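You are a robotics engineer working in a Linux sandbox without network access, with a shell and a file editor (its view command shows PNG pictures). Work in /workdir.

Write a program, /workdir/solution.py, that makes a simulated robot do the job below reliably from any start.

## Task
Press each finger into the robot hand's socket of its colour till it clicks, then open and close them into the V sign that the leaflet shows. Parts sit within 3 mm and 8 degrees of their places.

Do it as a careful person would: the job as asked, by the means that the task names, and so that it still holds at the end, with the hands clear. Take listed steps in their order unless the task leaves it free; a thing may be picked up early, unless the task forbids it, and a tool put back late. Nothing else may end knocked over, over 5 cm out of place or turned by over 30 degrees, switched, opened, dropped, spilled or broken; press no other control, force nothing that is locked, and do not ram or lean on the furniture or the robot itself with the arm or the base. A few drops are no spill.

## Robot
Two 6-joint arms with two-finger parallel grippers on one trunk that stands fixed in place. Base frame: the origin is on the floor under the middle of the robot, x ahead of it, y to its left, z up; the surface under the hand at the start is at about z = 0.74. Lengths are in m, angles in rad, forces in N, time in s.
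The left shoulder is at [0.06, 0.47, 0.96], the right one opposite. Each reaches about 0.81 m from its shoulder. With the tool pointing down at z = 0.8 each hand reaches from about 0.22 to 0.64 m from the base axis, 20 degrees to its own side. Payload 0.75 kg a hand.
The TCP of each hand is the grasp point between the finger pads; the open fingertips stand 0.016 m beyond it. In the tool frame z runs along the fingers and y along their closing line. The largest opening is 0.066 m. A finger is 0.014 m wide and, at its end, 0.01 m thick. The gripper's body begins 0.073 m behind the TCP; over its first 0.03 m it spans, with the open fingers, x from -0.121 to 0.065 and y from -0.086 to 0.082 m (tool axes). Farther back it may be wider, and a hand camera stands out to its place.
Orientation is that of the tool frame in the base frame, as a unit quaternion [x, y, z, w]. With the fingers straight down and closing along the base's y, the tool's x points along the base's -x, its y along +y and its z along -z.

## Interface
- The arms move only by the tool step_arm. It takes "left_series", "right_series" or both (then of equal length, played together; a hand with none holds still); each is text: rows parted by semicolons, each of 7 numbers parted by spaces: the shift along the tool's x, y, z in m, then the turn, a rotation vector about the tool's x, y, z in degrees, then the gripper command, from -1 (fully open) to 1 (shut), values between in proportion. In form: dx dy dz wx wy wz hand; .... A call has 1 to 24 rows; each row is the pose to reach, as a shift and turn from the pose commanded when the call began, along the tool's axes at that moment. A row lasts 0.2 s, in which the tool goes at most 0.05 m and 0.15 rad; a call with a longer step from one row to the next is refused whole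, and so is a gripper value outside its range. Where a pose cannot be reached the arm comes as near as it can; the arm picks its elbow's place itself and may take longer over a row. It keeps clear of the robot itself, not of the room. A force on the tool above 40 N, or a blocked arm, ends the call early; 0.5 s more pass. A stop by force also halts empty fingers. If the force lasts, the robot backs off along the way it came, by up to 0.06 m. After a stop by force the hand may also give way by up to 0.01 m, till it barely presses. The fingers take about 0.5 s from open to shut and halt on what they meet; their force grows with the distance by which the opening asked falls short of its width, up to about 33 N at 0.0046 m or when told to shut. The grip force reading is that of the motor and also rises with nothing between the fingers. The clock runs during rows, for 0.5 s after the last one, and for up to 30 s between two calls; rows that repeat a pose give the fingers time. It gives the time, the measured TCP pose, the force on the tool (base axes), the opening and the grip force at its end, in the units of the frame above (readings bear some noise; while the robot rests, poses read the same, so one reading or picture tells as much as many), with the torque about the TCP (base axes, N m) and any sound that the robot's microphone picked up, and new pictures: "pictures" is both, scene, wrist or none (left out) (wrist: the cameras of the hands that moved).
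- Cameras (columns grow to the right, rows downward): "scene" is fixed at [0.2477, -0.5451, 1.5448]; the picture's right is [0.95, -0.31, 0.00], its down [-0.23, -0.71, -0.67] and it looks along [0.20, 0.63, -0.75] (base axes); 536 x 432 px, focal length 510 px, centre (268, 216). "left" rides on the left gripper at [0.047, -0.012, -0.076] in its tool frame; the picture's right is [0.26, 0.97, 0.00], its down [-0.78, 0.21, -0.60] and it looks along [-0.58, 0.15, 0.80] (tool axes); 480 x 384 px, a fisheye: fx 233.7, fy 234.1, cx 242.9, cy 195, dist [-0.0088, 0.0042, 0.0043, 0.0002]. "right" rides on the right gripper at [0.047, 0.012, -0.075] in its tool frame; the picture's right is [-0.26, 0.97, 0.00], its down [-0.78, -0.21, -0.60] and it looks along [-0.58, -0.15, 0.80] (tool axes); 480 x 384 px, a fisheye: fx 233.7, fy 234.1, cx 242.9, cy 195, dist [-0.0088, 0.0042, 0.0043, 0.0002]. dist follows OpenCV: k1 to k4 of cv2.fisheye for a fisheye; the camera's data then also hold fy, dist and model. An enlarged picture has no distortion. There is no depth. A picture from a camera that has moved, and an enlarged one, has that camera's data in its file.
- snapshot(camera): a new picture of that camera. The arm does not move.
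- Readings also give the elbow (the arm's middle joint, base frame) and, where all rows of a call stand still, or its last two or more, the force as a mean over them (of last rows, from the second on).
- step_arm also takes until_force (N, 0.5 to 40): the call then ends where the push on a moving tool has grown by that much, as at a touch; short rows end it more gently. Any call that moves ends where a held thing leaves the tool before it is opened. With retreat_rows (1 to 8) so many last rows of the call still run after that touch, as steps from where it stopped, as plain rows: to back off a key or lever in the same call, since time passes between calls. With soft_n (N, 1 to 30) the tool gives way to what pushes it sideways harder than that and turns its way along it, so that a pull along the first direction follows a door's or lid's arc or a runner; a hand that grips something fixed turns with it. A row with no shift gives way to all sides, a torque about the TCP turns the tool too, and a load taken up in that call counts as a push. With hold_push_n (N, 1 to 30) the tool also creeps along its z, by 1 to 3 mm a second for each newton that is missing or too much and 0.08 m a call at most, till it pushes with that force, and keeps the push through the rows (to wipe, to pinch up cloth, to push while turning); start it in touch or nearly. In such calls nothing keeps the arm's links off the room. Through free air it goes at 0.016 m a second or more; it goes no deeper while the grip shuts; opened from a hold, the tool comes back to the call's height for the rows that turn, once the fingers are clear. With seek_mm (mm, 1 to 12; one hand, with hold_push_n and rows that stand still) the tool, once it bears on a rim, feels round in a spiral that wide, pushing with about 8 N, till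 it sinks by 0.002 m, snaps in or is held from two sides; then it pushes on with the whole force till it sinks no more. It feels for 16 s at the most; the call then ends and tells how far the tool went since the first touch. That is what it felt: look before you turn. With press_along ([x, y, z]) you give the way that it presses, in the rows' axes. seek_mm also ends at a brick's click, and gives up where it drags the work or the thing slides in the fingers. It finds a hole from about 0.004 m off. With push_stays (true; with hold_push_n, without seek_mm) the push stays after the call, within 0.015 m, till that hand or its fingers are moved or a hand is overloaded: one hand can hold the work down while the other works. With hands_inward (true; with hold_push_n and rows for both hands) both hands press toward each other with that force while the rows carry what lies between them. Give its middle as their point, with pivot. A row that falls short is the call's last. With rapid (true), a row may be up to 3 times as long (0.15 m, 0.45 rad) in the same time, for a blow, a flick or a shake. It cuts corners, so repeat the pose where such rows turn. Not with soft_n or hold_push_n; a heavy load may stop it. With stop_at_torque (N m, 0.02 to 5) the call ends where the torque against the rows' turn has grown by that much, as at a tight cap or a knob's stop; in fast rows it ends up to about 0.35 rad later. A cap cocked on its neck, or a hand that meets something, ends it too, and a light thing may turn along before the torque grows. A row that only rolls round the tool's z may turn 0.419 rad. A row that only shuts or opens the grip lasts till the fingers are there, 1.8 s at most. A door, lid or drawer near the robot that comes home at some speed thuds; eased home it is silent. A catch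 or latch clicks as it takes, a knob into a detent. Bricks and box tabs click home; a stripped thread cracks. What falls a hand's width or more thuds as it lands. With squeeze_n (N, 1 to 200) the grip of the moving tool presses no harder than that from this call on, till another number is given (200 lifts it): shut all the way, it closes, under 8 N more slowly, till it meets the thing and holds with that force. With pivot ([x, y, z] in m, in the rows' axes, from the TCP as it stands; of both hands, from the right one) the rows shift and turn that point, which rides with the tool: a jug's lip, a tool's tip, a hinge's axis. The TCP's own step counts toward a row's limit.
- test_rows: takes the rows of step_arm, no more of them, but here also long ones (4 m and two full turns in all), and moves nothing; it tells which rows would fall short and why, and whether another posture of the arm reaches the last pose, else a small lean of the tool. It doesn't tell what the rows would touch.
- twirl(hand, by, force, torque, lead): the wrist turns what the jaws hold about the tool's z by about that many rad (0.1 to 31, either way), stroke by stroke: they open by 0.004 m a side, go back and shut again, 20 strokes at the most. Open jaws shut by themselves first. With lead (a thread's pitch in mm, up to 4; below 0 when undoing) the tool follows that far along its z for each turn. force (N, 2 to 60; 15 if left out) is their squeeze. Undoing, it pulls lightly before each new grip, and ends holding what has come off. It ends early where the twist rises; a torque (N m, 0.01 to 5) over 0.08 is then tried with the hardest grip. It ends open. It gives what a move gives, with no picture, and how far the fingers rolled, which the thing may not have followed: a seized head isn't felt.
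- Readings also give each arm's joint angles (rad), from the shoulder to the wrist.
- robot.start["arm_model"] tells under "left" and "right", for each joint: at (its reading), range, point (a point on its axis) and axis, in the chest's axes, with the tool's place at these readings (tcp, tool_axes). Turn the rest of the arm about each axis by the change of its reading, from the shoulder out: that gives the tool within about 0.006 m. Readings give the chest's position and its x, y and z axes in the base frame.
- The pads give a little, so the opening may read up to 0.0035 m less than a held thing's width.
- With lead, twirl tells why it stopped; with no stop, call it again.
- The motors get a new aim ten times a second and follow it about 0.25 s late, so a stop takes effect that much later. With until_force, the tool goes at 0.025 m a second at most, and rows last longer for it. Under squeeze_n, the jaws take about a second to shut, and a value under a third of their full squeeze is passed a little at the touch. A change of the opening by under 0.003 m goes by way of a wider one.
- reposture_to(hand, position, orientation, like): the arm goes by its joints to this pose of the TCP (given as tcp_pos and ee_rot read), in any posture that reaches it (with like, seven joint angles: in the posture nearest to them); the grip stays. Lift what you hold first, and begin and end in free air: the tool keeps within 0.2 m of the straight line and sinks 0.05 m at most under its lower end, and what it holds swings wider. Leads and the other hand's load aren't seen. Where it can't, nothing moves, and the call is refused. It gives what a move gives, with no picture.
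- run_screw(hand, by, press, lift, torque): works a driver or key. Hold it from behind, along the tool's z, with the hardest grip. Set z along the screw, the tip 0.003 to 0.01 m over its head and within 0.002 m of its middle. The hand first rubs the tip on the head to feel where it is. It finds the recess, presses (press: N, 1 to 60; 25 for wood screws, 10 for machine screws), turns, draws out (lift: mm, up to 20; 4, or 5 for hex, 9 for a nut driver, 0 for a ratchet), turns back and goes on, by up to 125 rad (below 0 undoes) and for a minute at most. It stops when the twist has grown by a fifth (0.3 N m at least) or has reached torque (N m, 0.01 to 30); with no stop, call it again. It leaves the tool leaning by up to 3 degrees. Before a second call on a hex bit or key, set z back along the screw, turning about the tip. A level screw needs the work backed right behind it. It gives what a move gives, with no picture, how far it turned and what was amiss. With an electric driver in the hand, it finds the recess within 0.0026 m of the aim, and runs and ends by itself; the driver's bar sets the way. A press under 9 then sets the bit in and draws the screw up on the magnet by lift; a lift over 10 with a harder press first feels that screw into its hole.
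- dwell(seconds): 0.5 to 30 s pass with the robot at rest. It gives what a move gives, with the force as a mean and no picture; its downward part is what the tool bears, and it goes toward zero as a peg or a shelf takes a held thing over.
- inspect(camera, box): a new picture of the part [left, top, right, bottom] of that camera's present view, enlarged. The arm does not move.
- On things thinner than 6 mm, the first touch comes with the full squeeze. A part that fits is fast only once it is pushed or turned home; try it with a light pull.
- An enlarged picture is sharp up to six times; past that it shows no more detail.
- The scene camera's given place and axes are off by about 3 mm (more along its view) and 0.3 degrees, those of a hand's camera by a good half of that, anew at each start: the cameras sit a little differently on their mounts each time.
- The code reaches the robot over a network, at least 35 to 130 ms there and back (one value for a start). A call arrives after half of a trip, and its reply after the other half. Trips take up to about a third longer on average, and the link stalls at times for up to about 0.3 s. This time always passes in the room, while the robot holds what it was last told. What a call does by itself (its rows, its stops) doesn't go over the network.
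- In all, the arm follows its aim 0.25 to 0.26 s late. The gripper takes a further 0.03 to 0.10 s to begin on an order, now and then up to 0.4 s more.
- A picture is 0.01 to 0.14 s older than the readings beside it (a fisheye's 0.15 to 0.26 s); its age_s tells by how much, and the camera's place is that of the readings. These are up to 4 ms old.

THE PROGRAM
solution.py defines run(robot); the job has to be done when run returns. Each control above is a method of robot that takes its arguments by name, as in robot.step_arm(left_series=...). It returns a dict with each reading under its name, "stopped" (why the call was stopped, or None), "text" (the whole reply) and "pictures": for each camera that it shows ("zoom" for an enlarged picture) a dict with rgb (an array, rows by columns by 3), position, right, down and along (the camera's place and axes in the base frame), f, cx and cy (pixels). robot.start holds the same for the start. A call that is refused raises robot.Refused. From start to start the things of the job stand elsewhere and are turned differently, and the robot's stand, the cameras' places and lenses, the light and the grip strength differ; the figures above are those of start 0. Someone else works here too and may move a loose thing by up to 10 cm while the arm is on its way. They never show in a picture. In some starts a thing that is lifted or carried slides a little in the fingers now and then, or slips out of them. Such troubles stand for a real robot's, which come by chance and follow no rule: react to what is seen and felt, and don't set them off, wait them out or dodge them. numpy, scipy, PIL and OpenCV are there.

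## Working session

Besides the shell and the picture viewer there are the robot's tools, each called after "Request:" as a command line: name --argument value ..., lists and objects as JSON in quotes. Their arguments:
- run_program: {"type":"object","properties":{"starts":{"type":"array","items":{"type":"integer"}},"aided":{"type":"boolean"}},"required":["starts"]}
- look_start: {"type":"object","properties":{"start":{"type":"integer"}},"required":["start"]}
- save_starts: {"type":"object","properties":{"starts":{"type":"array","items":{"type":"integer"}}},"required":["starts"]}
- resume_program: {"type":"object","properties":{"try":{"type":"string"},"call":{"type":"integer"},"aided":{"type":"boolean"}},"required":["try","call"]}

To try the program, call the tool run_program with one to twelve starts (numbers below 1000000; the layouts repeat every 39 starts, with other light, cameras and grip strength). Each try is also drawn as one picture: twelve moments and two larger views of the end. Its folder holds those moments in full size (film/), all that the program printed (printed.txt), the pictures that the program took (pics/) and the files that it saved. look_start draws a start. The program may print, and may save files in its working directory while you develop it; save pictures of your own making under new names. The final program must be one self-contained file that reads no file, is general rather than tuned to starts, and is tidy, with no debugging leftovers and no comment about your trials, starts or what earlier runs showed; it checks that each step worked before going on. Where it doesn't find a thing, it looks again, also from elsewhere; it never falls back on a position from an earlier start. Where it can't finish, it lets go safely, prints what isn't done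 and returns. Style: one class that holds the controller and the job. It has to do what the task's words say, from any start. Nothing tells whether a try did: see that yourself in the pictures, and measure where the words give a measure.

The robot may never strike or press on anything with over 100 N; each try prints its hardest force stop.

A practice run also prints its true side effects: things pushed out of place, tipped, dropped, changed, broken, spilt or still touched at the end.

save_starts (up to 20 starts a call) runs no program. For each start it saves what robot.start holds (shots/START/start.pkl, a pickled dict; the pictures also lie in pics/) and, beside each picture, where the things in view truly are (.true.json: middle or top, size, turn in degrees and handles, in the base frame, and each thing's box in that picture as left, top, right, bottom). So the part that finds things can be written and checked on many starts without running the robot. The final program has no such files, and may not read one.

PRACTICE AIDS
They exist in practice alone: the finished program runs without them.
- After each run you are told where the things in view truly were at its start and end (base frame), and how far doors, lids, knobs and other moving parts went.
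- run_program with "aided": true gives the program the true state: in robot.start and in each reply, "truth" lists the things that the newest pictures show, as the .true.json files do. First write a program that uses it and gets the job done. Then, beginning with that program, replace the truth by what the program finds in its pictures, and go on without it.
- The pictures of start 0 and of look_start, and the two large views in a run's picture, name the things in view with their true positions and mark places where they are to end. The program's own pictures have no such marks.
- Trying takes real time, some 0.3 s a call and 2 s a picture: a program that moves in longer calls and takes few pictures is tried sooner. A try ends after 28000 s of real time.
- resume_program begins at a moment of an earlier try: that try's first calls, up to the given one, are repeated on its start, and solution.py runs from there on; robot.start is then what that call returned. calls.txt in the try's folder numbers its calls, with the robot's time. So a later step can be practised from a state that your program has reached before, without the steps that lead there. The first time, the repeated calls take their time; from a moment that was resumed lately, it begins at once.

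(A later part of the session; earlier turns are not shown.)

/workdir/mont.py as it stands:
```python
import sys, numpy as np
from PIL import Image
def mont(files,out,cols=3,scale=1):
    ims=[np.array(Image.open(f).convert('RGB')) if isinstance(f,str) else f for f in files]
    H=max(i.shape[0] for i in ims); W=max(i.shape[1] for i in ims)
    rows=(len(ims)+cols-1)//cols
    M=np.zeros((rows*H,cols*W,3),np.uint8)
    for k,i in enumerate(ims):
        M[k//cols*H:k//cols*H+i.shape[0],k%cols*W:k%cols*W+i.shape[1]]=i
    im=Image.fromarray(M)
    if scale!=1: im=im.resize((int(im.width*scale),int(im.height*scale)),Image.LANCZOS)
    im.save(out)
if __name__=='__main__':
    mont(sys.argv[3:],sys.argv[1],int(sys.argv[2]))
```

```bash
cd /workdir; cat src/d_vision.py src/e_arm.py dev/lib.py
```

```text
# ---------------------------------------------------------------- matching shapes to pictures

GREY = np.ones(3) / 3
TINTS = {RED: (1, -0.5, -0.5), ORANGE: (1, -0.15, -0.85), YELLOW: (0.55, 0.45, -1), GREEN: (-0.65, 1, -0.35),
         BLUE: (-0.8, -0.2, 1)}
CHANNELS = np.array([TINTS.get(tone, GREY) for tone in range(9)], np.float32)


def camera_pose(picture):
    u, _, vt = np.linalg.svd(np.column_stack([picture["right"], picture["down"], picture["along"]]))
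    T = shift(*picture["position"])
    T[:3, :3] = u @ vt
    return T


def project(picture, points):
    """Pixel positions of points given in the camera's frame."""
    flat, depth = points[..., :2], points[..., 2:]
    if picture.get("model") == "fisheye":
        angle = np.arctan2(np.linalg.norm(flat, axis=-1, keepdims=True), depth)
        ideal = unit(flat) * angle * np.polyval([*picture["dist"][::-1], 1], angle ** 2)
    else:
        ideal = flat / np.maximum(depth, 1e-4)
    return ideal * [picture["f"], picture.get("fy", picture["f"])] + [picture["cx"] - 0.5, picture["cy"] - 0.5]


def first_hit(scene, rays, skip=None, grow=None):
    """Range and tone of the first solid that each unit ray from the camera meets. scene: (body, pose) pairs."""
    reach, tone = np.full(len(rays), np.inf), np.full(len(rays), UNKNOWN)
    for b, (thing, T) in enumerate(scene):
        eye, local = inv(T)[:3, 3], rays @ T[:3, :3]
        margin = grow[b] if grow else 0.0
        for i, s in enumerate(thing.solids):
            to = s.middle - eye
            near = to @ to - (local @ to) ** 2 < (s.radius + 2 * margin) ** 2
            if skip is not None:
                near &= (skip[0] != b) | (skip[1] != i)
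            near = np.flatnonzero(near)
            rate = local[near] @ s.planes[:, :3].T
            t = (margin - s.planes[:, :3] @ eye - s.planes[:, 3]) / np.where(np.abs(rate) < 1e-9, 1e-9, rate)
            enter = np.where(rate < 0, t, -np.inf).max(1, initial=-np.inf)
            leave = np.where(rate >= 0, t, np.inf).min(1, initial=np.inf)
            hit = (enter < leave) & (leave > 0) & (enter < reach[near])
            reach[near[hit]], tone[near[hit]] = enter[hit], s.tone
    return reach, tone


def visible_edges(picture, scene, blockers=(), most=900):
    """Samples of the scene's edges that the picture should show, each with the contrast to expect across it."""
    rows = []
    for b, (thing, T) in enumerate(scene):
        view = unit(inv(T)[:3, 3] - thing.point)
        f1, f2 = (thing.n1 * view).sum(1), (thing.n2 * view).sum(1)
        rim = (f1 * f2 < 0) & ~thing.drawn
        crease = thing.sharp & ~thing.drawn & (np.minimum(f1, f2) > 0.15) & ((thing.n1 * thing.n2).sum(1) < 0.8)
        i = np.flatnonzero(rim | crease | thing.drawn & (f1 > 0.2))
        outward = np.where(thing.drawn[i, None], thing.n2[i], thing.n1[i] + thing.n2[i])
        rows.append(np.c_[thing.point[i], carry(T, thing.point[i]), thing.direction[i] @ T[:3, :3].T,
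                          outward @ T[:3, :3].T, thing.length[i], np.full(len(i), b), thing.owner[i], thing.inside[i],
                          thing.outside[i], rim[i], crease[i]])
    t = np.vstack(rows)
    pixel = project(picture, t[:, 3:6])
    height, width = picture["rgb"].shape[:2]
    keep = np.flatnonzero((t[:, 5] > 0.01) & (pixel > 3).all(1) & (pixel < [width - 4, height - 4]).all(1))
    keep = keep[::max(1, len(keep) // (2 * most))]
    t, pixel = t[keep], pixel[keep]
    point, link, owner = t[:, 3:6], t[:, 13].astype(int), t[:, 14].astype(int)
    inside, outside, rim, crease = t[:, 15].astype(int), t[:, 16].astype(int), t[:, 17] > 0, t[:, 18] > 0
    ray, distance = unit(point), np.linalg.norm(point, axis=1)
    across = unit(np.cross(ray, t[:, 6:9]))
    across *= np.where((across * t[:, 9:12]).sum(1) < 0, -1, 1)[:, None]
    step = np.maximum(0.4 * MM, distance / picture["f"])[:, None]
    beyond, tone = first_hit(scene, unit(point + step * across), (link, owner))
    within, _ = first_hit(scene, unit(point - step * across), (link, owner))
    seen = within > distance - 1.0 * MM
    outside = np.where(rim, tone, np.where(crease, inside, outside))
    seen &= ~(rim & (outside == inside) & ((beyond < distance + 3 * MM) | (inside != WHITE)))
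    if blockers:
        screen, _ = first_hit(blockers, ray, grow=[1.0 * MM] * len(blockers))
        seen &= screen > distance - 1.5 * MM
        outside = np.where(rim & (screen < beyond), BLACK, outside)
        seen &= (inside != BLACK) | ~np.isfinite(screen)
    tangent = project(picture, point + 0.1 * MM * t[:, 6:9]) - pixel
    normal = unit(tangent[:, ::-1] * [1, -1])
    normal *= np.where((normal * (project(picture, point + 0.1 * MM * across) - pixel)).sum(1) < 0, -1, 1)[:, None]

    tinted_in, tinted_out = np.isin(inside, list(TINTS)), np.isin(outside, list(TINTS))
    channel = np.where(tinted_in, inside, np.where(tinted_out, outside, WHITE))
    rise = np.select([tinted_in, tinted_out, inside == outside, np.isin(inside, (BLACK, SHADE)), outside == BLACK],
                     [-1, 1, 0, 1, -1], 0)
    trust = np.select([tinted_in | tinted_out, rise != 0, outside == UNKNOWN], [2.0, 1.0, 0.6], 0.4)
    weight = trust * t[:, 12] * np.linalg.norm(tangent, axis=1) / (0.1 * MM)
    i = np.flatnonzero(seen & (weight > 0))
    return SimpleNamespace(local=t[i, :3], link=link[i], pixel=pixel[i], normal=normal[i], channel=channel[i],
                           rise=rise[i], weight=weight[i])


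def gradients(picture, blur):
    """Gradient of each tone's channel; a clear step gives about 1 or more."""
    cache = picture.setdefault("gradients", {})
    if blur not in cache:
        rgb = cv2.GaussianBlur(picture["rgb"].astype(np.float32), (0, 0), blur)
        level = 0.5 * cv2.dilate(rgb.max(2), np.ones((7, 7))) + 0.25 * np.percentile(rgb, 95) + 5
        gain = (16 * np.hypot(blur, 0.8) / level)[..., None]
        cache[blur] = [cv2.Sobel(rgb, cv2.CV_32F, dx, 1 - dx, scale=1 / 8) @ CHANNELS.T * gain for dx in (1, 0)]
    return cache[blur]


def contrast(picture, edges, offsets, blur):
    """Contrast of the expected kind at each edge sample moved by its offsets (samples x offsets x 2)."""
    at = edges.pixel[:, None] + offsets
    height, width = picture["rgb"].shape[:2]
    u, v = np.clip(at[..., 0], 0, width - 1.001), np.clip(at[..., 1], 0, height - 1.001)
    i, j, channel = v.astype(int), u.astype(int), edges.channel[:, None]
    a, b = v - i, u - j
    gx, gy = [(g[i, j, channel] * (1 - b) + g[i, j + 1, channel] * b) * (1 - a)
              + (g[i + 1, j, channel] * (1 - b) + g[i + 1, j + 1, channel] * b) * a for g in gradients(picture, blur)]
    nx, ny, rise = edges.normal[:, :1], edges.normal[:, 1:], edges.rise[:, None]
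    over, askew = gx * nx + gy * ny, np.abs(gx * ny - gy * nx)
    value = np.where(rise == 0, np.abs(over), over * rise) - 0.7 * askew
    return np.maximum(value, 0) * (u == at[..., 0]) * (v == at[..., 1])


def best_slide(picture, edges, span, stride=2):
    """The slide in pixels, up to span, that lays the edges best on the picture, and its score (0 to 1)."""
    if len(edges.weight) < 10:
        return np.zeros(2), 0.0
    some = SimpleNamespace(**{k: v[::max(1, len(v) // 300)] for k, v in vars(edges).items()})
    steps = np.arange(-(span // stride), span // stride + 1) * stride
    slides = np.array(list(itertools.product(steps, steps)), float)
    value = contrast(picture, some, slides[None], 0.75 * stride)
    score = some.weight @ (value / (value + 0.6)) / some.weight.sum()
    best = np.argmax(score * (1 - 0.06 * np.linalg.norm(slides, axis=1) / max(span, 1)))
    return slides[best], score[best]


def nearest_edges(picture, edges, span):
    """How far along its normal each sample finds its edge, and how sure that is."""
    steps = np.linspace(-span, span, 2 * int(min(2 * span, 14)) + 1)
    value = contrast(picture, edges, steps[None, :, None] * edges.normal[:, None], 0.7 if span < 6 else 1.5)
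    left, mid, right = value[:, :-2], value[:, 1:-1], value[:, 2:]
    strength = mid / (mid + 0.6) * (mid > left) * (mid >= right)
    i, k = np.arange(len(mid)), np.argmax(strength * np.exp(-0.8 * (steps[1:-1] / span) ** 2), 1)
    fine = 0.5 * (right - left)[i, k] / np.maximum((2 * mid - left - right)[i, k], 1e-6)
    return steps[k + 1] + np.clip(fine, -0.5, 0.5) * (steps[1] - steps[0]), strength[i, k]


def fit(views, spread, span=0, start=None):
    """Fits parameters so that the shapes' edges lie on those of the pictures.

    views: (picture, build, blockers), where build(parameters) gives (body, pose in the camera's frame) pairs.
    spread: how far each parameter may be from 0. span: how far in pixels the first view is searched.
    Gives the parameters, their standard errors and the share of the edges that were found.
    """
    spread = np.asarray(spread, float)
    x = np.zeros(len(spread)) if start is None else np.array(start, float)
    stages = [9, 9, 6, 6, 4, 3, 2.5, 2.5]
    share, found, error = 0.0, 0.0, spread
    edges = [None] * len(views)
    for stage, reach in enumerate(([0] if span else []) + stages):
        rows = []
        for v, (picture, build, blockers) in enumerate(views[:1] if reach == 0 else views):
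            def pixels(parameters):
                poses = np.array([T for _, T in build(parameters)])[e.link]
                return project(picture, np.einsum("nij,nj->ni", poses[:, :3, :3], e.local) + poses[:, :3, 3])

            if edges[v] is None or stage in (1, 3, 6):
                edges[v] = visible_edges(picture, build(x), blockers)
            e = edges[v]
            if len(e.weight) < 10:
                continue
            e.pixel = pixels(x)
            J = np.stack([((pixels(x + d) - e.pixel) * e.normal).sum(1) for d in np.diag(spread * 1e-3)], 1) * 1e3
            if reach == 0:
                gap, strength = e.normal @ best_slide(picture, e, span, 2 if span < 40 else 3)[0], 0.05
            else:
                gap, strength = nearest_edges(picture, e, reach)
            rows.append(np.c_[J, gap, e.weight * strength / 25, e.weight, strength + 0 * gap])
        if not rows:
            return SimpleNamespace(x=x, error=spread, share=0.0, found=0.0)
        t = np.vstack(rows)
        J, gap, weight = t[:, :-4], t[:, -4], t[:, -3]
        move = np.zeros(len(x))
        for _ in range(4):
            w = weight / (1 + ((gap - J @ move) / (0.3 * (reach or 1000))) ** 2) ** 2
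            H = J.T * w @ J + np.eye(len(x))
            move = np.linalg.solve(H, J.T @ (w * gap) - x / spread)
        x = x + move * spread
        found = t[:, -2] @ ((np.abs(gap - J @ move) < 1.2) & (t[:, -1] > 0.25))
        share, error = found / t[:, -2].sum(), spread * np.sqrt(np.diag(np.linalg.inv(H)))
    return SimpleNamespace(x=x, error=error, share=share, found=found)


# ---------------------------------------------------------------- arm kinematics

def arm_geometry(model, chest):
    """Link lengths, joint senses and ranges of a waist-shoulder-elbow arm with a three-axis wrist."""
    real = [0, 1, 3, 4, 5, 6]
    shoulder, elbow, wrist = np.array(model["point"])[[1, 3, 5]]
    sense = np.sign(model["axis"][0][2])
    upper = np.linalg.norm(elbow - shoulder)
    return SimpleNamespace(real=real, shoulder=shoulder + chest, upper=upper, fore=np.linalg.norm(wrist - elbow),
                           tool=np.linalg.norm(model["tcp"] - wrist), sense=np.array([sense, 1, 1, sense, 1, sense]),
                           crook=np.arccos((elbow - shoulder)[2] / upper) - model["at"][1],
                           limits=np.array(model["range"])[real])


def links(arm, joints):
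    """Poses of shoulder, elbow, wrist (before its roll) and tool."""
    q = joints * arm.sense
    shoulder = pose(Z * q[0], arm.shoulder) @ pose(Y * (q[1] + arm.crook))
    elbow = shoulder @ pose(Y * (q[2] - arm.crook), Z * arm.upper)
    wrist = elbow @ pose(Z * q[3], Z * arm.fore) @ pose(Y * q[4])
    return shoulder, elbow, wrist, wrist @ pose(Z * q[5], Z * arm.tool)


def jacobian(arm, joints):
    """Rows: shift of the TCP, then turn of the tool, in base axes; one column a joint."""
    shoulder, elbow, wrist, tool = links(arm, joints)
    axes = np.array([Z, shoulder[:3, 1], elbow[:3, 1], elbow[:3, 2], wrist[:3, 1], wrist[:3, 2]]) * arm.sense[:, None]
    points = np.array([T[:3, 3] for T in (shoulder, shoulder, elbow, wrist, wrist, wrist)])
    return np.c_[np.cross(axes, tool[:3, 3] - points), axes].T


def postures(arm, T):
    """The elbow-up joint angles within their ranges that put the tool at T."""
    wrist = T[:3, 3] - arm.tool * T[:3, 2] - arm.shoulder
    span = np.linalg.norm(wrist)
    if not abs(arm.upper - arm.fore) < span < arm.upper + arm.fore:
        return []
    bend = np.arccos((span ** 2 - arm.upper ** 2 - arm.fore ** 2) / (2 * arm.upper * arm.fore))
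    lean = np.arccos(wrist[2] / span) - np.arctan2(arm.fore * np.sin(bend), arm.upper + arm.fore * np.cos(bend))
    waist = np.arctan2(wrist[1], wrist[0])
    R = (pose(Z * waist) @ pose(Y * (lean + bend)))[:3, :3].T @ T[:3, :3]
    found = []
    for s in (1, -1):
        q = arm.sense * [waist, lean - arm.crook, bend + arm.crook, np.arctan2(s * R[1, 2], s * R[0, 2]),
                         s * np.arccos(np.clip(R[2, 2], -1, 1)), np.arctan2(s * R[2, 1], -s * R[2, 0])]
        if (q > arm.limits[:, 0]).all() and (q < arm.limits[:, 1]).all():
            found.append(q)
    return found

import glob as _g, os as _os
_src=''.join(open(f).read() for f in sorted(_g.glob('/workdir/src/[a-e]*.py')))
exec(compile(_src,'LIB','exec'))
import sys, pickle; sys.path.insert(0,'/workdir'); sys.path.insert(0,'/workdir/dev')
from mont import mont
np.set_printoptions(precision=4, suppress=True, linewidth=170)
def overlay(pic,scene,blockers=(),scale=1.5):
    e=visible_edges(pic,scene,blockers,most=3000); im=cv2.resize(pic['rgb'],None,fx=scale,fy=scale,interpolation=cv2.INTER_CUBIC)
    for p,n,c,r in zip(e.pixel,e.normal,e.channel,e.rise):
        q=(p+0.5)*scale-0.5; t=np.array([n[1],-n[0]])*1.5
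        col=(0,255,255) if c!=WHITE else ((255,0,255) if r==0 else (0,255,0))
        cv2.line(im,tuple(np.round((q-t)*16).astype(int)),tuple(np.round((q+t)*16).astype(int)),col,1,cv2.LINE_AA,4)
    return im
def pr(T): return '(%s mm, %s deg)'%(np.round(T[:3,3]*1000,1),np.round(np.degrees(turn_of(T)),1))
```

```bash
cd /workdir; cat dev/ctl.py solution.py dev/layouts.py; python3 dev/layouts.py
```

```text
from lib import *
DOWN=spin(Y,180)
def play(arm,q):
    wrist=links(arm,q)[2][:3,3]-arm.shoulder
    lo=-np.array([2,7+72*np.hypot(*wrist[:2]),11,1,4,1.5]); hi=np.array([2,0,1,1,1.5,1.5])
    s=arm.sense; return lo*1e-3,hi*1e-3
class Ctl:
    def __init__(s,robot):
        s.r=robot; s.now=robot.start; s.log=[('start',{},robot.start)]
        s.arm={h:arm_geometry(robot.start['arm_model'][h],np.array(robot.start['chest position'])) for h in('left','right')}
        s.lead={h:np.zeros(6) for h in s.arm}; s.grip={h:(-1 if robot.start[h+'_grip_width']>0.06 else 1) for h in s.arm}; s.n=0
    def q(s,h): return np.array(s.now[h+'_joint angles'])[s.arm[h].real]
    def tool(s,h): return links(s.arm[h],s.q(h))[-1]
    def call(s,name,**k):
        old={h:s.q(h) for h in s.arm}
        r=getattr(s.r,name)(**k); s.log.append((name,k,r))
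        if 'left_tcp_pos' in r:
            s.now=r
            for h in s.arm:
                s.lead[h]-=s.q(h)-old[h]
                if r['stopped'] and h+'_series' in k: s.lead[h][:]=0
        return r
    def save(s): pickle.dump(s.log,open('log.pkl','wb'))
    def ik(s,h,T,near):
        qs=postures(s.arm[h],T); return min(qs,key=lambda q:abs(q-near).sum()) if qs else None
    def line(s,h,T,step=0.02,astep=0.1):
        A=s.tool(h); d,a=apart(A,T); n=int(max(1,np.ceil(max(d/step,a/astep)))); q=s.q(h); path=[]
        for i in range(1,n+1):
            q=s.ik(h,between(A,T,i/n),q); assert q is not None,'no ik'; path.append(q)
        return path
    def follow(s,h,path,hold=1,free=True,**k):
        arm=s.arm[h]
        while path:
            part,path=path[:22],path[22:]
            q=s.q(h); lead=s.lead[h]; aim0=q+lead; T0=inv(links(arm,aim0)[-1]); rows=[]
            if free:
                lead=np.clip(lead,*play(arm,q)); aim0=q+lead; T0=inv(links(arm,aim0)[-1])
            for p in part:
                lo,hi=play(arm,p); lead=np.clip(lead+(p-q)*8,lo,hi) if free else lead; q=p
                D=T0@links(arm,p+lead)[-1]; rows.append(np.r_[D[:3,3],turn_of(D)/DEG,s.grip[h]])
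            rows+=rows[-1:]*(0 if path else hold)
            s.lead[h]=q+lead-s.q(h)
            r=s.call('step_arm',**{h+'_series':'; '.join(' '.join('%.5f'%x for x in r) for r in rows)},**k)
            if r['stopped']: print('STOP',r['stopped']); break
        return r
    def go(s,h,T,n=1,tol=0.0008,**k):
        step=k.pop('step',0.02)
        for i in range(n):
            r=s.follow(h,s.line(h,T,step),**k); e=inv(T)@s.tool(h)
            if r['stopped'] or np.linalg.norm(e[:3,3])<tol: break
        return e
    def rel(s,h,v,n=1,hold=0,**k):
        "plain rows, shift v in base axes"
        T0=links(s.arm[h],s.q(h)+s.lead[h])[-1]; d=T0[:3,:3].T@np.array(v,float)
        s.lead[h]=s.ik(h,shift(*v)@T0,s.q(h))-s.q(h)
        rows=[np.r_[d*i/n,0,0,0,s.grip[h]] for i in list(range(1,n+1))+[n]*hold]
        if 'press_along' in k: k['press_along']=[float(x) for x in T0[:3,:3].T@k['press_along']]
        return s.call('step_arm',**{h+'_series':'; '.join(' '.join('%.5f'%x for x in r) for r in rows)},**k)
    def jaw(s,h,w,**k):
        s.grip[h]=float(np.clip(1-w/0.033,-1,1)); return s.rel(h,[0,0,0],hold=1,**k)
    def repo(s,h,T,q=None):
        if q is None: q=min(postures(s.arm[h],T),key=lambda q:abs(q[3]))
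        q0=s.q(h)
        r=s.call('reposture_to',hand=h,position=[float(x) for x in T[:3,3]],orientation=[float(x) for x in Rotation.from_matrix(T[:3,:3]).as_quat()],like=[float(x) for x in np.insert(q,2,0)])
        s.lead[h]=q-s.q(h); return r
    def thing(s,name):
        for _,_,r in s.log[::-1]:
            for t in r.get('truth',[]):
                if t['name']==name: return t
    def pic(s,h,box=(115,15,365,265)):
        p=s.call('inspect',camera=h,box=[float(b) for b in box])['pictures']['zoom']; return p
    def see(s,h,items,span=0,pic=None,tag='',others=()):
        """items: list of dict(T, name or body, bends, spread(6), bs(bend spread), at=centre of rotation (local)); updates T, bends"""
        pic=pic or s.pic(h); C=inv(camera_pose(pic)); sp=[]
        for it in items:
            it['i']=len(sp); sp+=list(it['spread'])+[it.get('bs',3)]*len(it.get('bends',()))
        def state(it,x):
            i=it['i']; c=np.array(it.get('at',(0,0,0)),float)
            T=it['T']@shift(*c)@pose(x[i:i+3]*DEG,x[i+3:i+6]*MM)@shift(*-c)
            return T,np.array(it.get('bends',()))+x[i+6:i+6+len(it.get('bends',()))]
        def build(x):
            out=[]
            for it in items:
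                T,b=state(it,x)
                if 'name' in it: out+=list(zip(FINGERS[it['name']].bodies,segments(it['name'],C@T,b)))
                else: out.append((it['body'],C@T))
                for n,rel,b in it.get('with',()): out+=list(zip(FINGERS[n].bodies,segments(n,C@T@rel,b)))
            return out
        bl=jaws(C@s.tool(h),s.now[h+'_grip_width'])+[(b,C@T) for b,T in others]
        r=fit([(pic,build,bl)],sp,span=span)
        if span: r=fit([(pic,build,bl)],sp,start=r.x)
        s.n+=1; cv2.imwrite('ov%02d.png'%s.n,overlay(pic,build(r.x),bl)[...,::-1])
        print('see',s.n,tag,'share %.2f'%r.share,'x',r.x.round(1),'err',r.error.round(1))
        new=[state(it,r.x) for it in items]
        for it,(T,b) in zip(items,new):
            it['T']=T
            if 'bends' in it: it['bends']=b
        return r
    def bends(s,n,cam):
        s.call('snapshot',camera=cam); w=dict(blue='little finger',red='index finger',green='ring finger',yellow='long finger',orange='thumb')[n]
        return [s.thing(w+x)['now'] for x in (' link',' tip') if s.thing(w+x)]
    def brief(s,h,tag=''):
        r=s.now; print(tag,'t=%.1f'%r['clock'],'p',np.array(r[h+'_tcp_pos']),'F',r[h+'_force'],'w',r[h+'_grip_width'],'ff',r[h+'_finger_force'],'stop',r['stopped'],[l for l in r['text'].split('\n') if not l.startswith(('left_','right_','clock','chest','truth','right joints','left joints','stops so'))])
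import sys; sys.path.insert(0,'/workdir/dev')
from ctl import *
def run(robot):
    d=Ctl(robot)
    try: exp(d)
    finally: d.save()
def aim(d,h,eye,target,roll=0):
    "tool pose whose camera sits at eye and looks at target"
    M=inv(d.tool(h))@camera_pose(d.r.start['pictures'][h]) if not hasattr(d,'M') else d.M[h]
    z=unit(np.array(target)-eye); x=unit(np.cross(z,Z)); C=np.eye(4); C[:3,:3]=np.c_[x,np.cross(z,x),z]; C[:3,3]=eye
    return C@spin(Z,roll)@inv(M)
def exp(d):
    d.M={h:inv(d.tool(h))@camera_pose(d.r.start['pictures'][h]) for h in d.arm}
    P=np.array([0.36,-0.14,0.97]); d.repo('right',shift(*P)@shift(z=.05)@DOWN)
    for roll in (180,0):
        T=aim(d,'left',P+[-0.04,0.30,0.14],P+[0,0,0.10],roll)
        if postures(d.arm['left'],T): d.repo('left',T); break
    for w in (0.066,0.018):
      for yaw in (7,52,97,187):
        T=shift(*P)@spin(Z,yaw)@DOWN
        if postures(d.arm['right'],T):
            d.repo('right',T); d.jaw('right',w); d.pic('left',(135,90,355,310))
import json,glob,numpy as np
def layout(s):
    th={}
    for f in glob.glob(f'/workdir/shots/{s}/pics/*.true.json'):
        for t in json.load(open(f))['things']: th[t['name']]=t
    return th
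if __name__=='__main__':
  for s in range(39):
    th=layout(s); H=th.get('printed robot hand')
    if H is None: print(s,'no hand'); continue
    out=[]
    for y in (0.47,-0.47):
        v=np.array([0.06,y])-H['centre'][:2]; az=(np.degrees(np.arctan2(v[1],v[0]))-H['yaw']+180)%360-180
        out.append('%.3f az %4d'%(np.linalg.norm(v),az))
    T=th.get('printed thumb')
    print('%2d'%s,H['centre'][:2],'yaw %4d'%H['yaw'],'| L',out[0],'| R',out[1],'| rack',T and (T['centre'][:2],T['yaw']))
 0 [0.438, 0.141] yaw   -3 | L 0.501 az  141 | R 0.718 az -118 | rack ([0.475, -0.169], -56.0)
 1 [0.484, 0.108] yaw  -66 | L 0.558 az -154 | R 0.717 az  -60 | rack ([0.537, -0.15], -84.0)
 2 [0.438, 0.132] yaw  101 | L 0.507 az   37 | R 0.711 az  136 | rack ([0.503, -0.203], -51.0)
 3 [0.354, 0.136] yaw  -18 | L 0.445 az  149 | R 0.674 az  -97 | rack ([0.456, -0.167], -125.0)
 4 [0.308, -0.009] yaw   90 | L 0.539 az   27 | R 0.523 az  151 | rack ([0.476, -0.199], -104.0)
 5 [0.413, 0.133] yaw   56 | L 0.488 az   80 | R 0.699 az -176 | rack ([0.435, -0.176], -98.0)
 6 [0.344, 0.102] yaw  111 | L 0.465 az   16 | R 0.639 az  132 | rack ([0.356, -0.215], -96.0)
 7 [0.39, 0.074] yaw -147 | L 0.515 az  -83 | R 0.636 az   25 | rack ([0.368, -0.192], -86.0)
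 8 [0.37, 0.096] yaw  -31 | L 0.486 az  160 | R 0.645 az  -87 | rack ([0.314, -0.193], -82.0)
 9 [0.469, 0.207] yaw  -54 | L 0.486 az -158 | R 0.791 az  -67 | rack ([0.442, -0.091], -57.0)
10 [0.366, 0.049] yaw   97 | L 0.520 az   29 | R 0.602 az  142 | rack ([0.318, -0.2], -81.0)
11 [0.305, 0.201] yaw   83 | L 0.364 az   49 | R 0.714 az  166 | rack ([0.425, -0.077], -86.0)
12 [0.463, 0.143] yaw -166 | L 0.519 az  -53 | R 0.734 az   42 | rack ([0.378, -0.068], -117.0)
13 [0.495, 0.115] yaw   18 | L 0.561 az  122 | R 0.729 az -144 | rack ([0.395, -0.112], -94.0)
14 [0.456, 0.012] yaw  -35 | L 0.605 az  165 | R 0.624 az  -94 | rack ([0.403, -0.256], -119.0)
15 [0.562, 0.018] yaw   80 | L 0.676 az   58 | R 0.700 az  144 | rack ([0.332, -0.184], -90.0)
16 [0.473, 0.181] yaw  103 | L 0.504 az   42 | R 0.771 az  134 | rack ([0.351, -0.081], -87.0)
17 [0.516, 0.181] yaw    8 | L 0.540 az  139 | R 0.795 az -133 | rack ([0.543, -0.165], -67.0)
18 [0.354, -0.066] yaw   90 | L 0.611 az   28 | R 0.500 az  143 | rack ([0.474, -0.164], -99.0)
19 [0.482, 0.134] yaw  129 | L 0.539 az   12 | R 0.737 az  106 | rack ([0.393, -0.104], -92.0)
20 [0.4, 0.079] yaw  -19 | L 0.518 az  150 | R 0.646 az -102 | rack ([0.343, -0.179], -66.0)
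21 [0.436, 0.13] yaw  -96 | L 0.507 az -126 | R 0.708 az  -26 | rack ([0.467, -0.104], -77.0)
22 [0.338, 0.065] yaw  -27 | L 0.491 az  151 | R 0.603 az  -90 | rack ([0.394, -0.189], -119.0)
23 [0.437, 0.122] yaw -172 | L 0.513 az  -50 | R 0.702 az   49 | rack ([0.344, -0.125], -84.0)
24 [0.359, 0.1] yaw   84 | L 0.476 az   44 | R 0.644 az  158 | rack ([0.385, -0.114], -114.0)
25 [0.347, 0.121] yaw  169 | L 0.452 az  -39 | R 0.657 az   75 | rack ([0.423, -0.154], -98.0)
26 [0.363, 0.129] yaw   10 | L 0.456 az  121 | R 0.671 az -126 | rack ([0.441, -0.166], -97.0)
27 [0.391, 0.064] yaw -145 | L 0.524 az  -85 | R 0.628 az   23 | rack ([0.504, -0.204], -89.0)
28 [0.367, 0.071] yaw  -32 | L 0.503 az  159 | R 0.622 az  -87 | rack ([0.51, -0.261], -61.0)
29 [0.434, 0.047] yaw  -17 | L 0.565 az  148 | R 0.638 az -108 | rack ([0.384, -0.212], -104.0)
30 [0.418, 0.193] yaw   26 | L 0.453 az  116 | R 0.753 az -144 | rack ([0.432, -0.165], -63.0)
31 [0.446, 0.124] yaw  154 | L 0.518 az  -15 | R 0.708 az   82 | rack ([0.487, -0.135], -103.0)
32 [0.424, 0.028] yaw   37 | L 0.573 az   92 | R 0.617 az -163 | rack ([0.329, -0.266], -87.0)
33 [0.439, 0.223] yaw  151 | L 0.452 az   -4 | R 0.790 az   90 | rack ([0.451, -0.094], -112.0)
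34 [0.426, 0.18] yaw -109 | L 0.467 az -109 | R 0.746 az  -10 | rack ([0.4, -0.17], -114.0)
35 [0.399, 0.103] yaw -115 | L 0.500 az -112 | R 0.666 az   -5 | rack ([0.446, -0.149], -78.0)
36 [0.373, 0.103] yaw  174 | L 0.482 az  -43 | R 0.653 az   67 | rack ([0.535, -0.151], -72.0)
37 [0.511, 0.199] yaw -108 | L 0.526 az -103 | R 0.807 az  -15 | rack ([0.426, -0.087], -114.0)
38 [0.568, -0.089] yaw   89 | L 0.755 az   43 | R 0.635 az  127 | rack ([0.347, -0.15], -80.0)
```

View /workdir/start0/pics/000_scene.png

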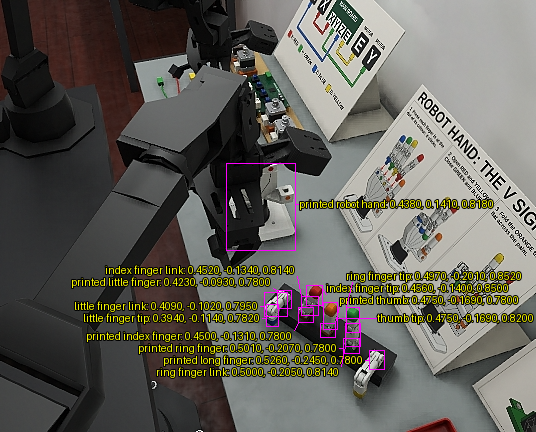

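```bash
cd /workdir; python3 - <<'E'
import pickle,json
s=pickle.load(open('shots/0/start.pkl','rb'))
for k,v in s.items():
    if k=='pictures':
        for c,p in v.items(): print(c,{a:(b if a!='rgb' else b.shape) for a,b in p.items()})
    else: print(k,str(v)[:1500])
E
ls shots/0/pics; cat shots/0/pics/*scene.true.json | head -c 5000; python3 mont.py tmp/m.png 4 shots/{1,2,3,4,5,6,7,8,9,10,11,12}/pics/*scene.png
```

```text
stopped None
text clock: 0.0
left_tcp_pos: [0.3755, 0.1839, 1.017]
left_ee_rot: [0.0, 1.0, 0.004, -0.004]
left_force: [-0.2, -0.8, 0.3]
left_moment: [0.02, 0.0, -0.01]
left_grip_width: 0.0661
left_finger_force: 0.1
left_joint angles: [0.737, 0.239, 0.0, 1.4, 0.0, 1.515, 0.735]
left_elbow: [0.1555, 0.3819, 1.2376]
right_tcp_pos: [0.3161, -0.1595, 1.0771]
right_ee_rot: [-0.001, 1.0, -0.004, -0.004]
right_force: [0.4, -0.6, -0.1]
right_moment: [0.0, 0.01, 0.0]
right_grip_width: 0.0656
right_finger_force: 0.1
right_joint angles: [0.881, 0.159, 0.0, 1.312, 0.0, 1.682, 0.878]
right_elbow: [0.1298, -0.3886, 1.245]
chest position: [-0.0, 0.0002, 0.96]
chest axes: [[1.0, 0.0, 0.0], [0.0, 1.0, 0.0], [0.0, 0.0, 1.0]]
clock 0.0
left_tcp_pos [0.3755, 0.1839, 1.017]
left_ee_rot [0.0, 1.0, 0.004, -0.004]
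left_force [-0.2, -0.8, 0.3]
left_moment [0.02, 0.0, -0.01]
left_grip_width 0.0661
left_finger_force 0.1
left_joint angles [0.737, 0.239, 0.0, 1.4, 0.0, 1.515, 0.735]
left_elbow [0.1555, 0.3819, 1.2376]
right_tcp_pos [0.3161, -0.1595, 1.0771]
right_ee_rot [-0.001, 1.0, -0.004, -0.004]
right_force [0.4, -0.6, -0.1]
right_moment [0.0, 0.01, 0.0]
right_grip_width 0.0656
right_finger_force 0.1
right_joint angles [0.881, 0.159, 0.0, 1.312, 0.0, 1.682, 0.878]
right_elbow [0.1298, -0.3886, 1.245]
chest position [-0.0, 0.0002, 0.96]
chest axes [[1.0, 0.0, 0.0], [0.0, 1.0, 0.0], [0.0, 0.0, 1.0]]
scene {'position': array([ 0.2477, -0.5451,  1.5448]), 'right': array([ 0.9513, -0.3082,  0.    ]), 'down': array([-0.2301, -0.7103, -0.6653]), 'along': array([ 0.205 ,  0.6329, -0.7466]), 'f': 509.5, 'cx': 268.0, 'cy': 216.0, 'age_s': 0.085, 'rgb': (432, 536, 3)}
right {'position': array([ 0.2695, -0.1468,  1.1526]), 'right': array([ 0.2547,  0.967 , -0.0111]), 'down': array([ 0.7799, -0.1987,  0.5935]), 'along': array([ 0.5717, -0.1599, -0.8048]), 'f': 233.7, 'cx': 242.9, 'cy': 195.0, 'fy': 234.1, 'dist': array([-0.0088,  0.0042,  0.0043,  0.0002]), 'model': 'fisheye', 'age_s': 0.217, 'rgb': (384, 480, 3)}
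left {'position': array([0.3285, 0.1712, 1.0928]), 'right': array([-0.2544,  0.967 ,  0.0096]), 'down': array([0.7815, 0.1997, 0.5911]), 'along': array([ 0.5697,  0.1579, -0.8066]), 'f': 233.7, 'cx': 242.9, 'cy': 195.0, 'fy': 234.1, 'dist': array([-0.0088,  0.0042,  0.0043,  0.0002]), 'model': 'fisheye', 'age_s': 0.231, 'rgb': (384, 480, 3)}
arm_model {'left': {'at': [0.73618, 0.23981, 0.0, 1.39923, 0.0007, 1.51564, 0.73461], 'range': [[-3.05433, 3.05433], [-1.81514, 1.22173], [0.0, 0.0], [0.03491, 3.10669], [-3.05433, 3.05433], [-1.8326, 2.19911], [-3.05433, 3.05433]], 'point': [[0.06, 0.47, -0.048], [0.06, 0.47, 0.0], [0.06, 0.47, 0.0], [0.1557, 0.3833, 0.2773], [0.3035, 0.2493, 0.2637], [0.3774, 0.1823, 0.2568], [0.3764, 0.1832, 0.1521]], 'axis': [[0.0, 0.0, -1.0], [0.6715, 0.741, 0.0], [0.0, 0.0, 0.0], [0.6715, 0.741, 0.0], [-0.7393, 0.6699, 0.0681], [0.6714, 0.7411, -0.0007], [0.0101, -0.0082, 0.9999]], 'slides': [False, False, False, False, False, False, False], 'tcp': [0.3755, 0.184, 0.0571], 'tool_axes': [[-1.0, 0.0008, 0.0093], [0.0009, 1.0, 0.0082], [-0.0093, 0.0082, -0.9999]]}, 'right': {'at': [0.88069, 0.15865, 0.0, 1.31231, 0.00035, 1.68215, 0.87825], 'range': [[-3.05433, 3.05433], [-1.81514, 1.22173], [0.0, 0.0], [0.03491, 3.10669], [-3.05433, 3.05433], [-1.8326, 2.19911], [-3.05433, 3.05433]], 'point': [[0.06, -0.47, -0.0481], [0.06, -0.47, 0.0], [0.06, -0.47, 0.0], [0.1276, -0.3881, 0.2868], [0.2543, -0.2346, 0.3067], [0.3176, -0.1579, 0.3167], [0.3168, -0.1588, 0.212]], 'axis': [[0.0, 0.0, 1.0], [-0.7712, 0.6366, 0.0], [0.0, 0.0, 0.0], [-0.7712, 0.6366, 0.0], [0.6334, 0.7674, 0.0996], [-0.7712, 0.6366, 0.0004], [-0.0076, -0.0086, -0.9999]], 'slides': [False, False, False, False, False, False, False], 'tcp': [0.3162, -0.1596, 0.117], 'tool_axes': [[-1.0,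 -0.0017, 0.0069], [-0.0018, 1.0, -0.0086], [-0.0069, 
000_left.json
000_left.png
000_left.true.json
000_right.json
000_right.png
000_right.true.json
000_scene.json
000_scene.png
000_scene.true.json
{"time_s": 0.0, "things": [{"name": "printed robot hand", "centre": [0.438, 0.141, 0.818], "size": [0.152, 0.136, 0.156], "yaw": -3.0, "tilt": 0, "foot_top_z": [0.74, 0.896], "box": [226, 163, 295, 250]}, {"name": "printed index finger", "centre": [0.45, -0.131, 0.78], "size": [0.019, 0.018, 0.036], "yaw": -56.0, "tilt": 0, "foot_top_z": [0.762, 0.798], "box": [298, 307, 313, 322]}, {"name": "printed long finger", "centre": [0.526, -0.245, 0.78], "size": [0.019, 0.018, 0.036], "yaw": -56.0, "tilt": 3, "foot_top_z": [0.762, 0.799], "box": [369, 350, 384, 369]}, {"name": "printed ring finger", "centre": [0.501, -0.207, 0.78], "size": [0.019, 0.018, 0.036], "yaw": -56.0, "tilt": 0, "foot_top_z": [0.762, 0.798], "box": [343, 338, 359, 353]}, {"name": "printed little finger", "centre": [0.423, -0.093, 0.78], "size": [0.019, 0.018, 0.036], "yaw": -56.0, "tilt": 3, "foot_top_z": [0.762, 0.799], "box": [277, 290, 291, 308]}, {"name": "printed thumb", "centre": [0.475, -0.169, 0.78], "size": [0.018, 0.019, 0.036], "yaw": -56.0, "tilt": 0, "foot_top_z": [0.762, 0.798], "box": [320, 323, 335, 337]}, {"name": "index finger tip", "centre": [0.456, -0.14, 0.85], "moves": "turns", "axis": [0.55, -0.81, -0.21], "pivot": [0.454, -0.137, 0.833], "now": 0.0, "shut_open": [0.0, 95.0], "box": [306, 285, 322, 305]}, {"name": "ring finger tip", "centre": [0.497, -0.201, 0.852], "moves": "turns", "axis": [0.55, -0.82, 0.12], "pivot": [0.498, -0.203, 0.835], "now": 0.0, "shut_open": [0.0, 95.0], "box": [346, 307, 359, 332]}, {"name": "index finger link", "centre": [0.452, -0.134, 0.814], "moves": "turns",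 "axis": [0.55, -0.81, -0.21], "pivot": [0.45, -0.131, 0.794], "now": 0.0, "shut_open": [0.0, 95.0], "box": [301, 296, 318, 315]}, {"name": "thumb tip", "centre": [0.475, -0.169, 0.82], "moves": "turns", "axis": [-0.83, -0.56, 0.0], "pivot": [0.475, -0.169, 0.794], "now": 0.0, "shut_open": [0.0, 95.0], "box": [323, 302, 337, 329]}, {"name": "little finger link", "centre": [0.409, -0.102, 0.795], "moves": "turns", "axis": [0.55, -0.83, 0.14], "pivot": [0.423, -0.093, 0.794], "now": 85.0, "shut_open": [0.0, 95.0], "box": [264, 292, 287, 316]}, {"name": "yellow plug", "centre": [0.431, 0.327, 0.746], "size": [0.015, 0.013, 0.041], "yaw": 180.0, "tilt": 90, "foot_top_z": [0.74, 0.753]}, {"name": "green plug", "centre": [0.341, 0.335, 0.746], "size": [0.015, 0.013, 0.041], "yaw": 180.0, "tilt": 90, "foot_top_z": [0.74, 0.753]}, {"name": "little finger tip", "centre": [0.394, -0.114, 0.782], "moves": "turns", "axis": [0.55, -0.83, 0.14], "pivot": [0.394, -0.112, 0.796], "now": 85.0, "shut_open": [0.0, 95.0], "box": [266, 304, 278, 326]}, {"name": "red plug", "centre": [0.386, 0.362, 0.746], "size": [0.015, 0.013, 0.041], "yaw": 180.0, "tilt": 90, "foot_top_z": [0.74, 0.753]}, {"name": "ring finger link", "centre": [0.5, -0.205, 0.814], "moves": "turns", "axis": [0.55, -0.82, 0.12], "pivot": [0.501, -0.207, 0.794], "now": 0.0, "shut_open": [0.0, 95.0], "box": [345, 323, 360, 346]}]}
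```

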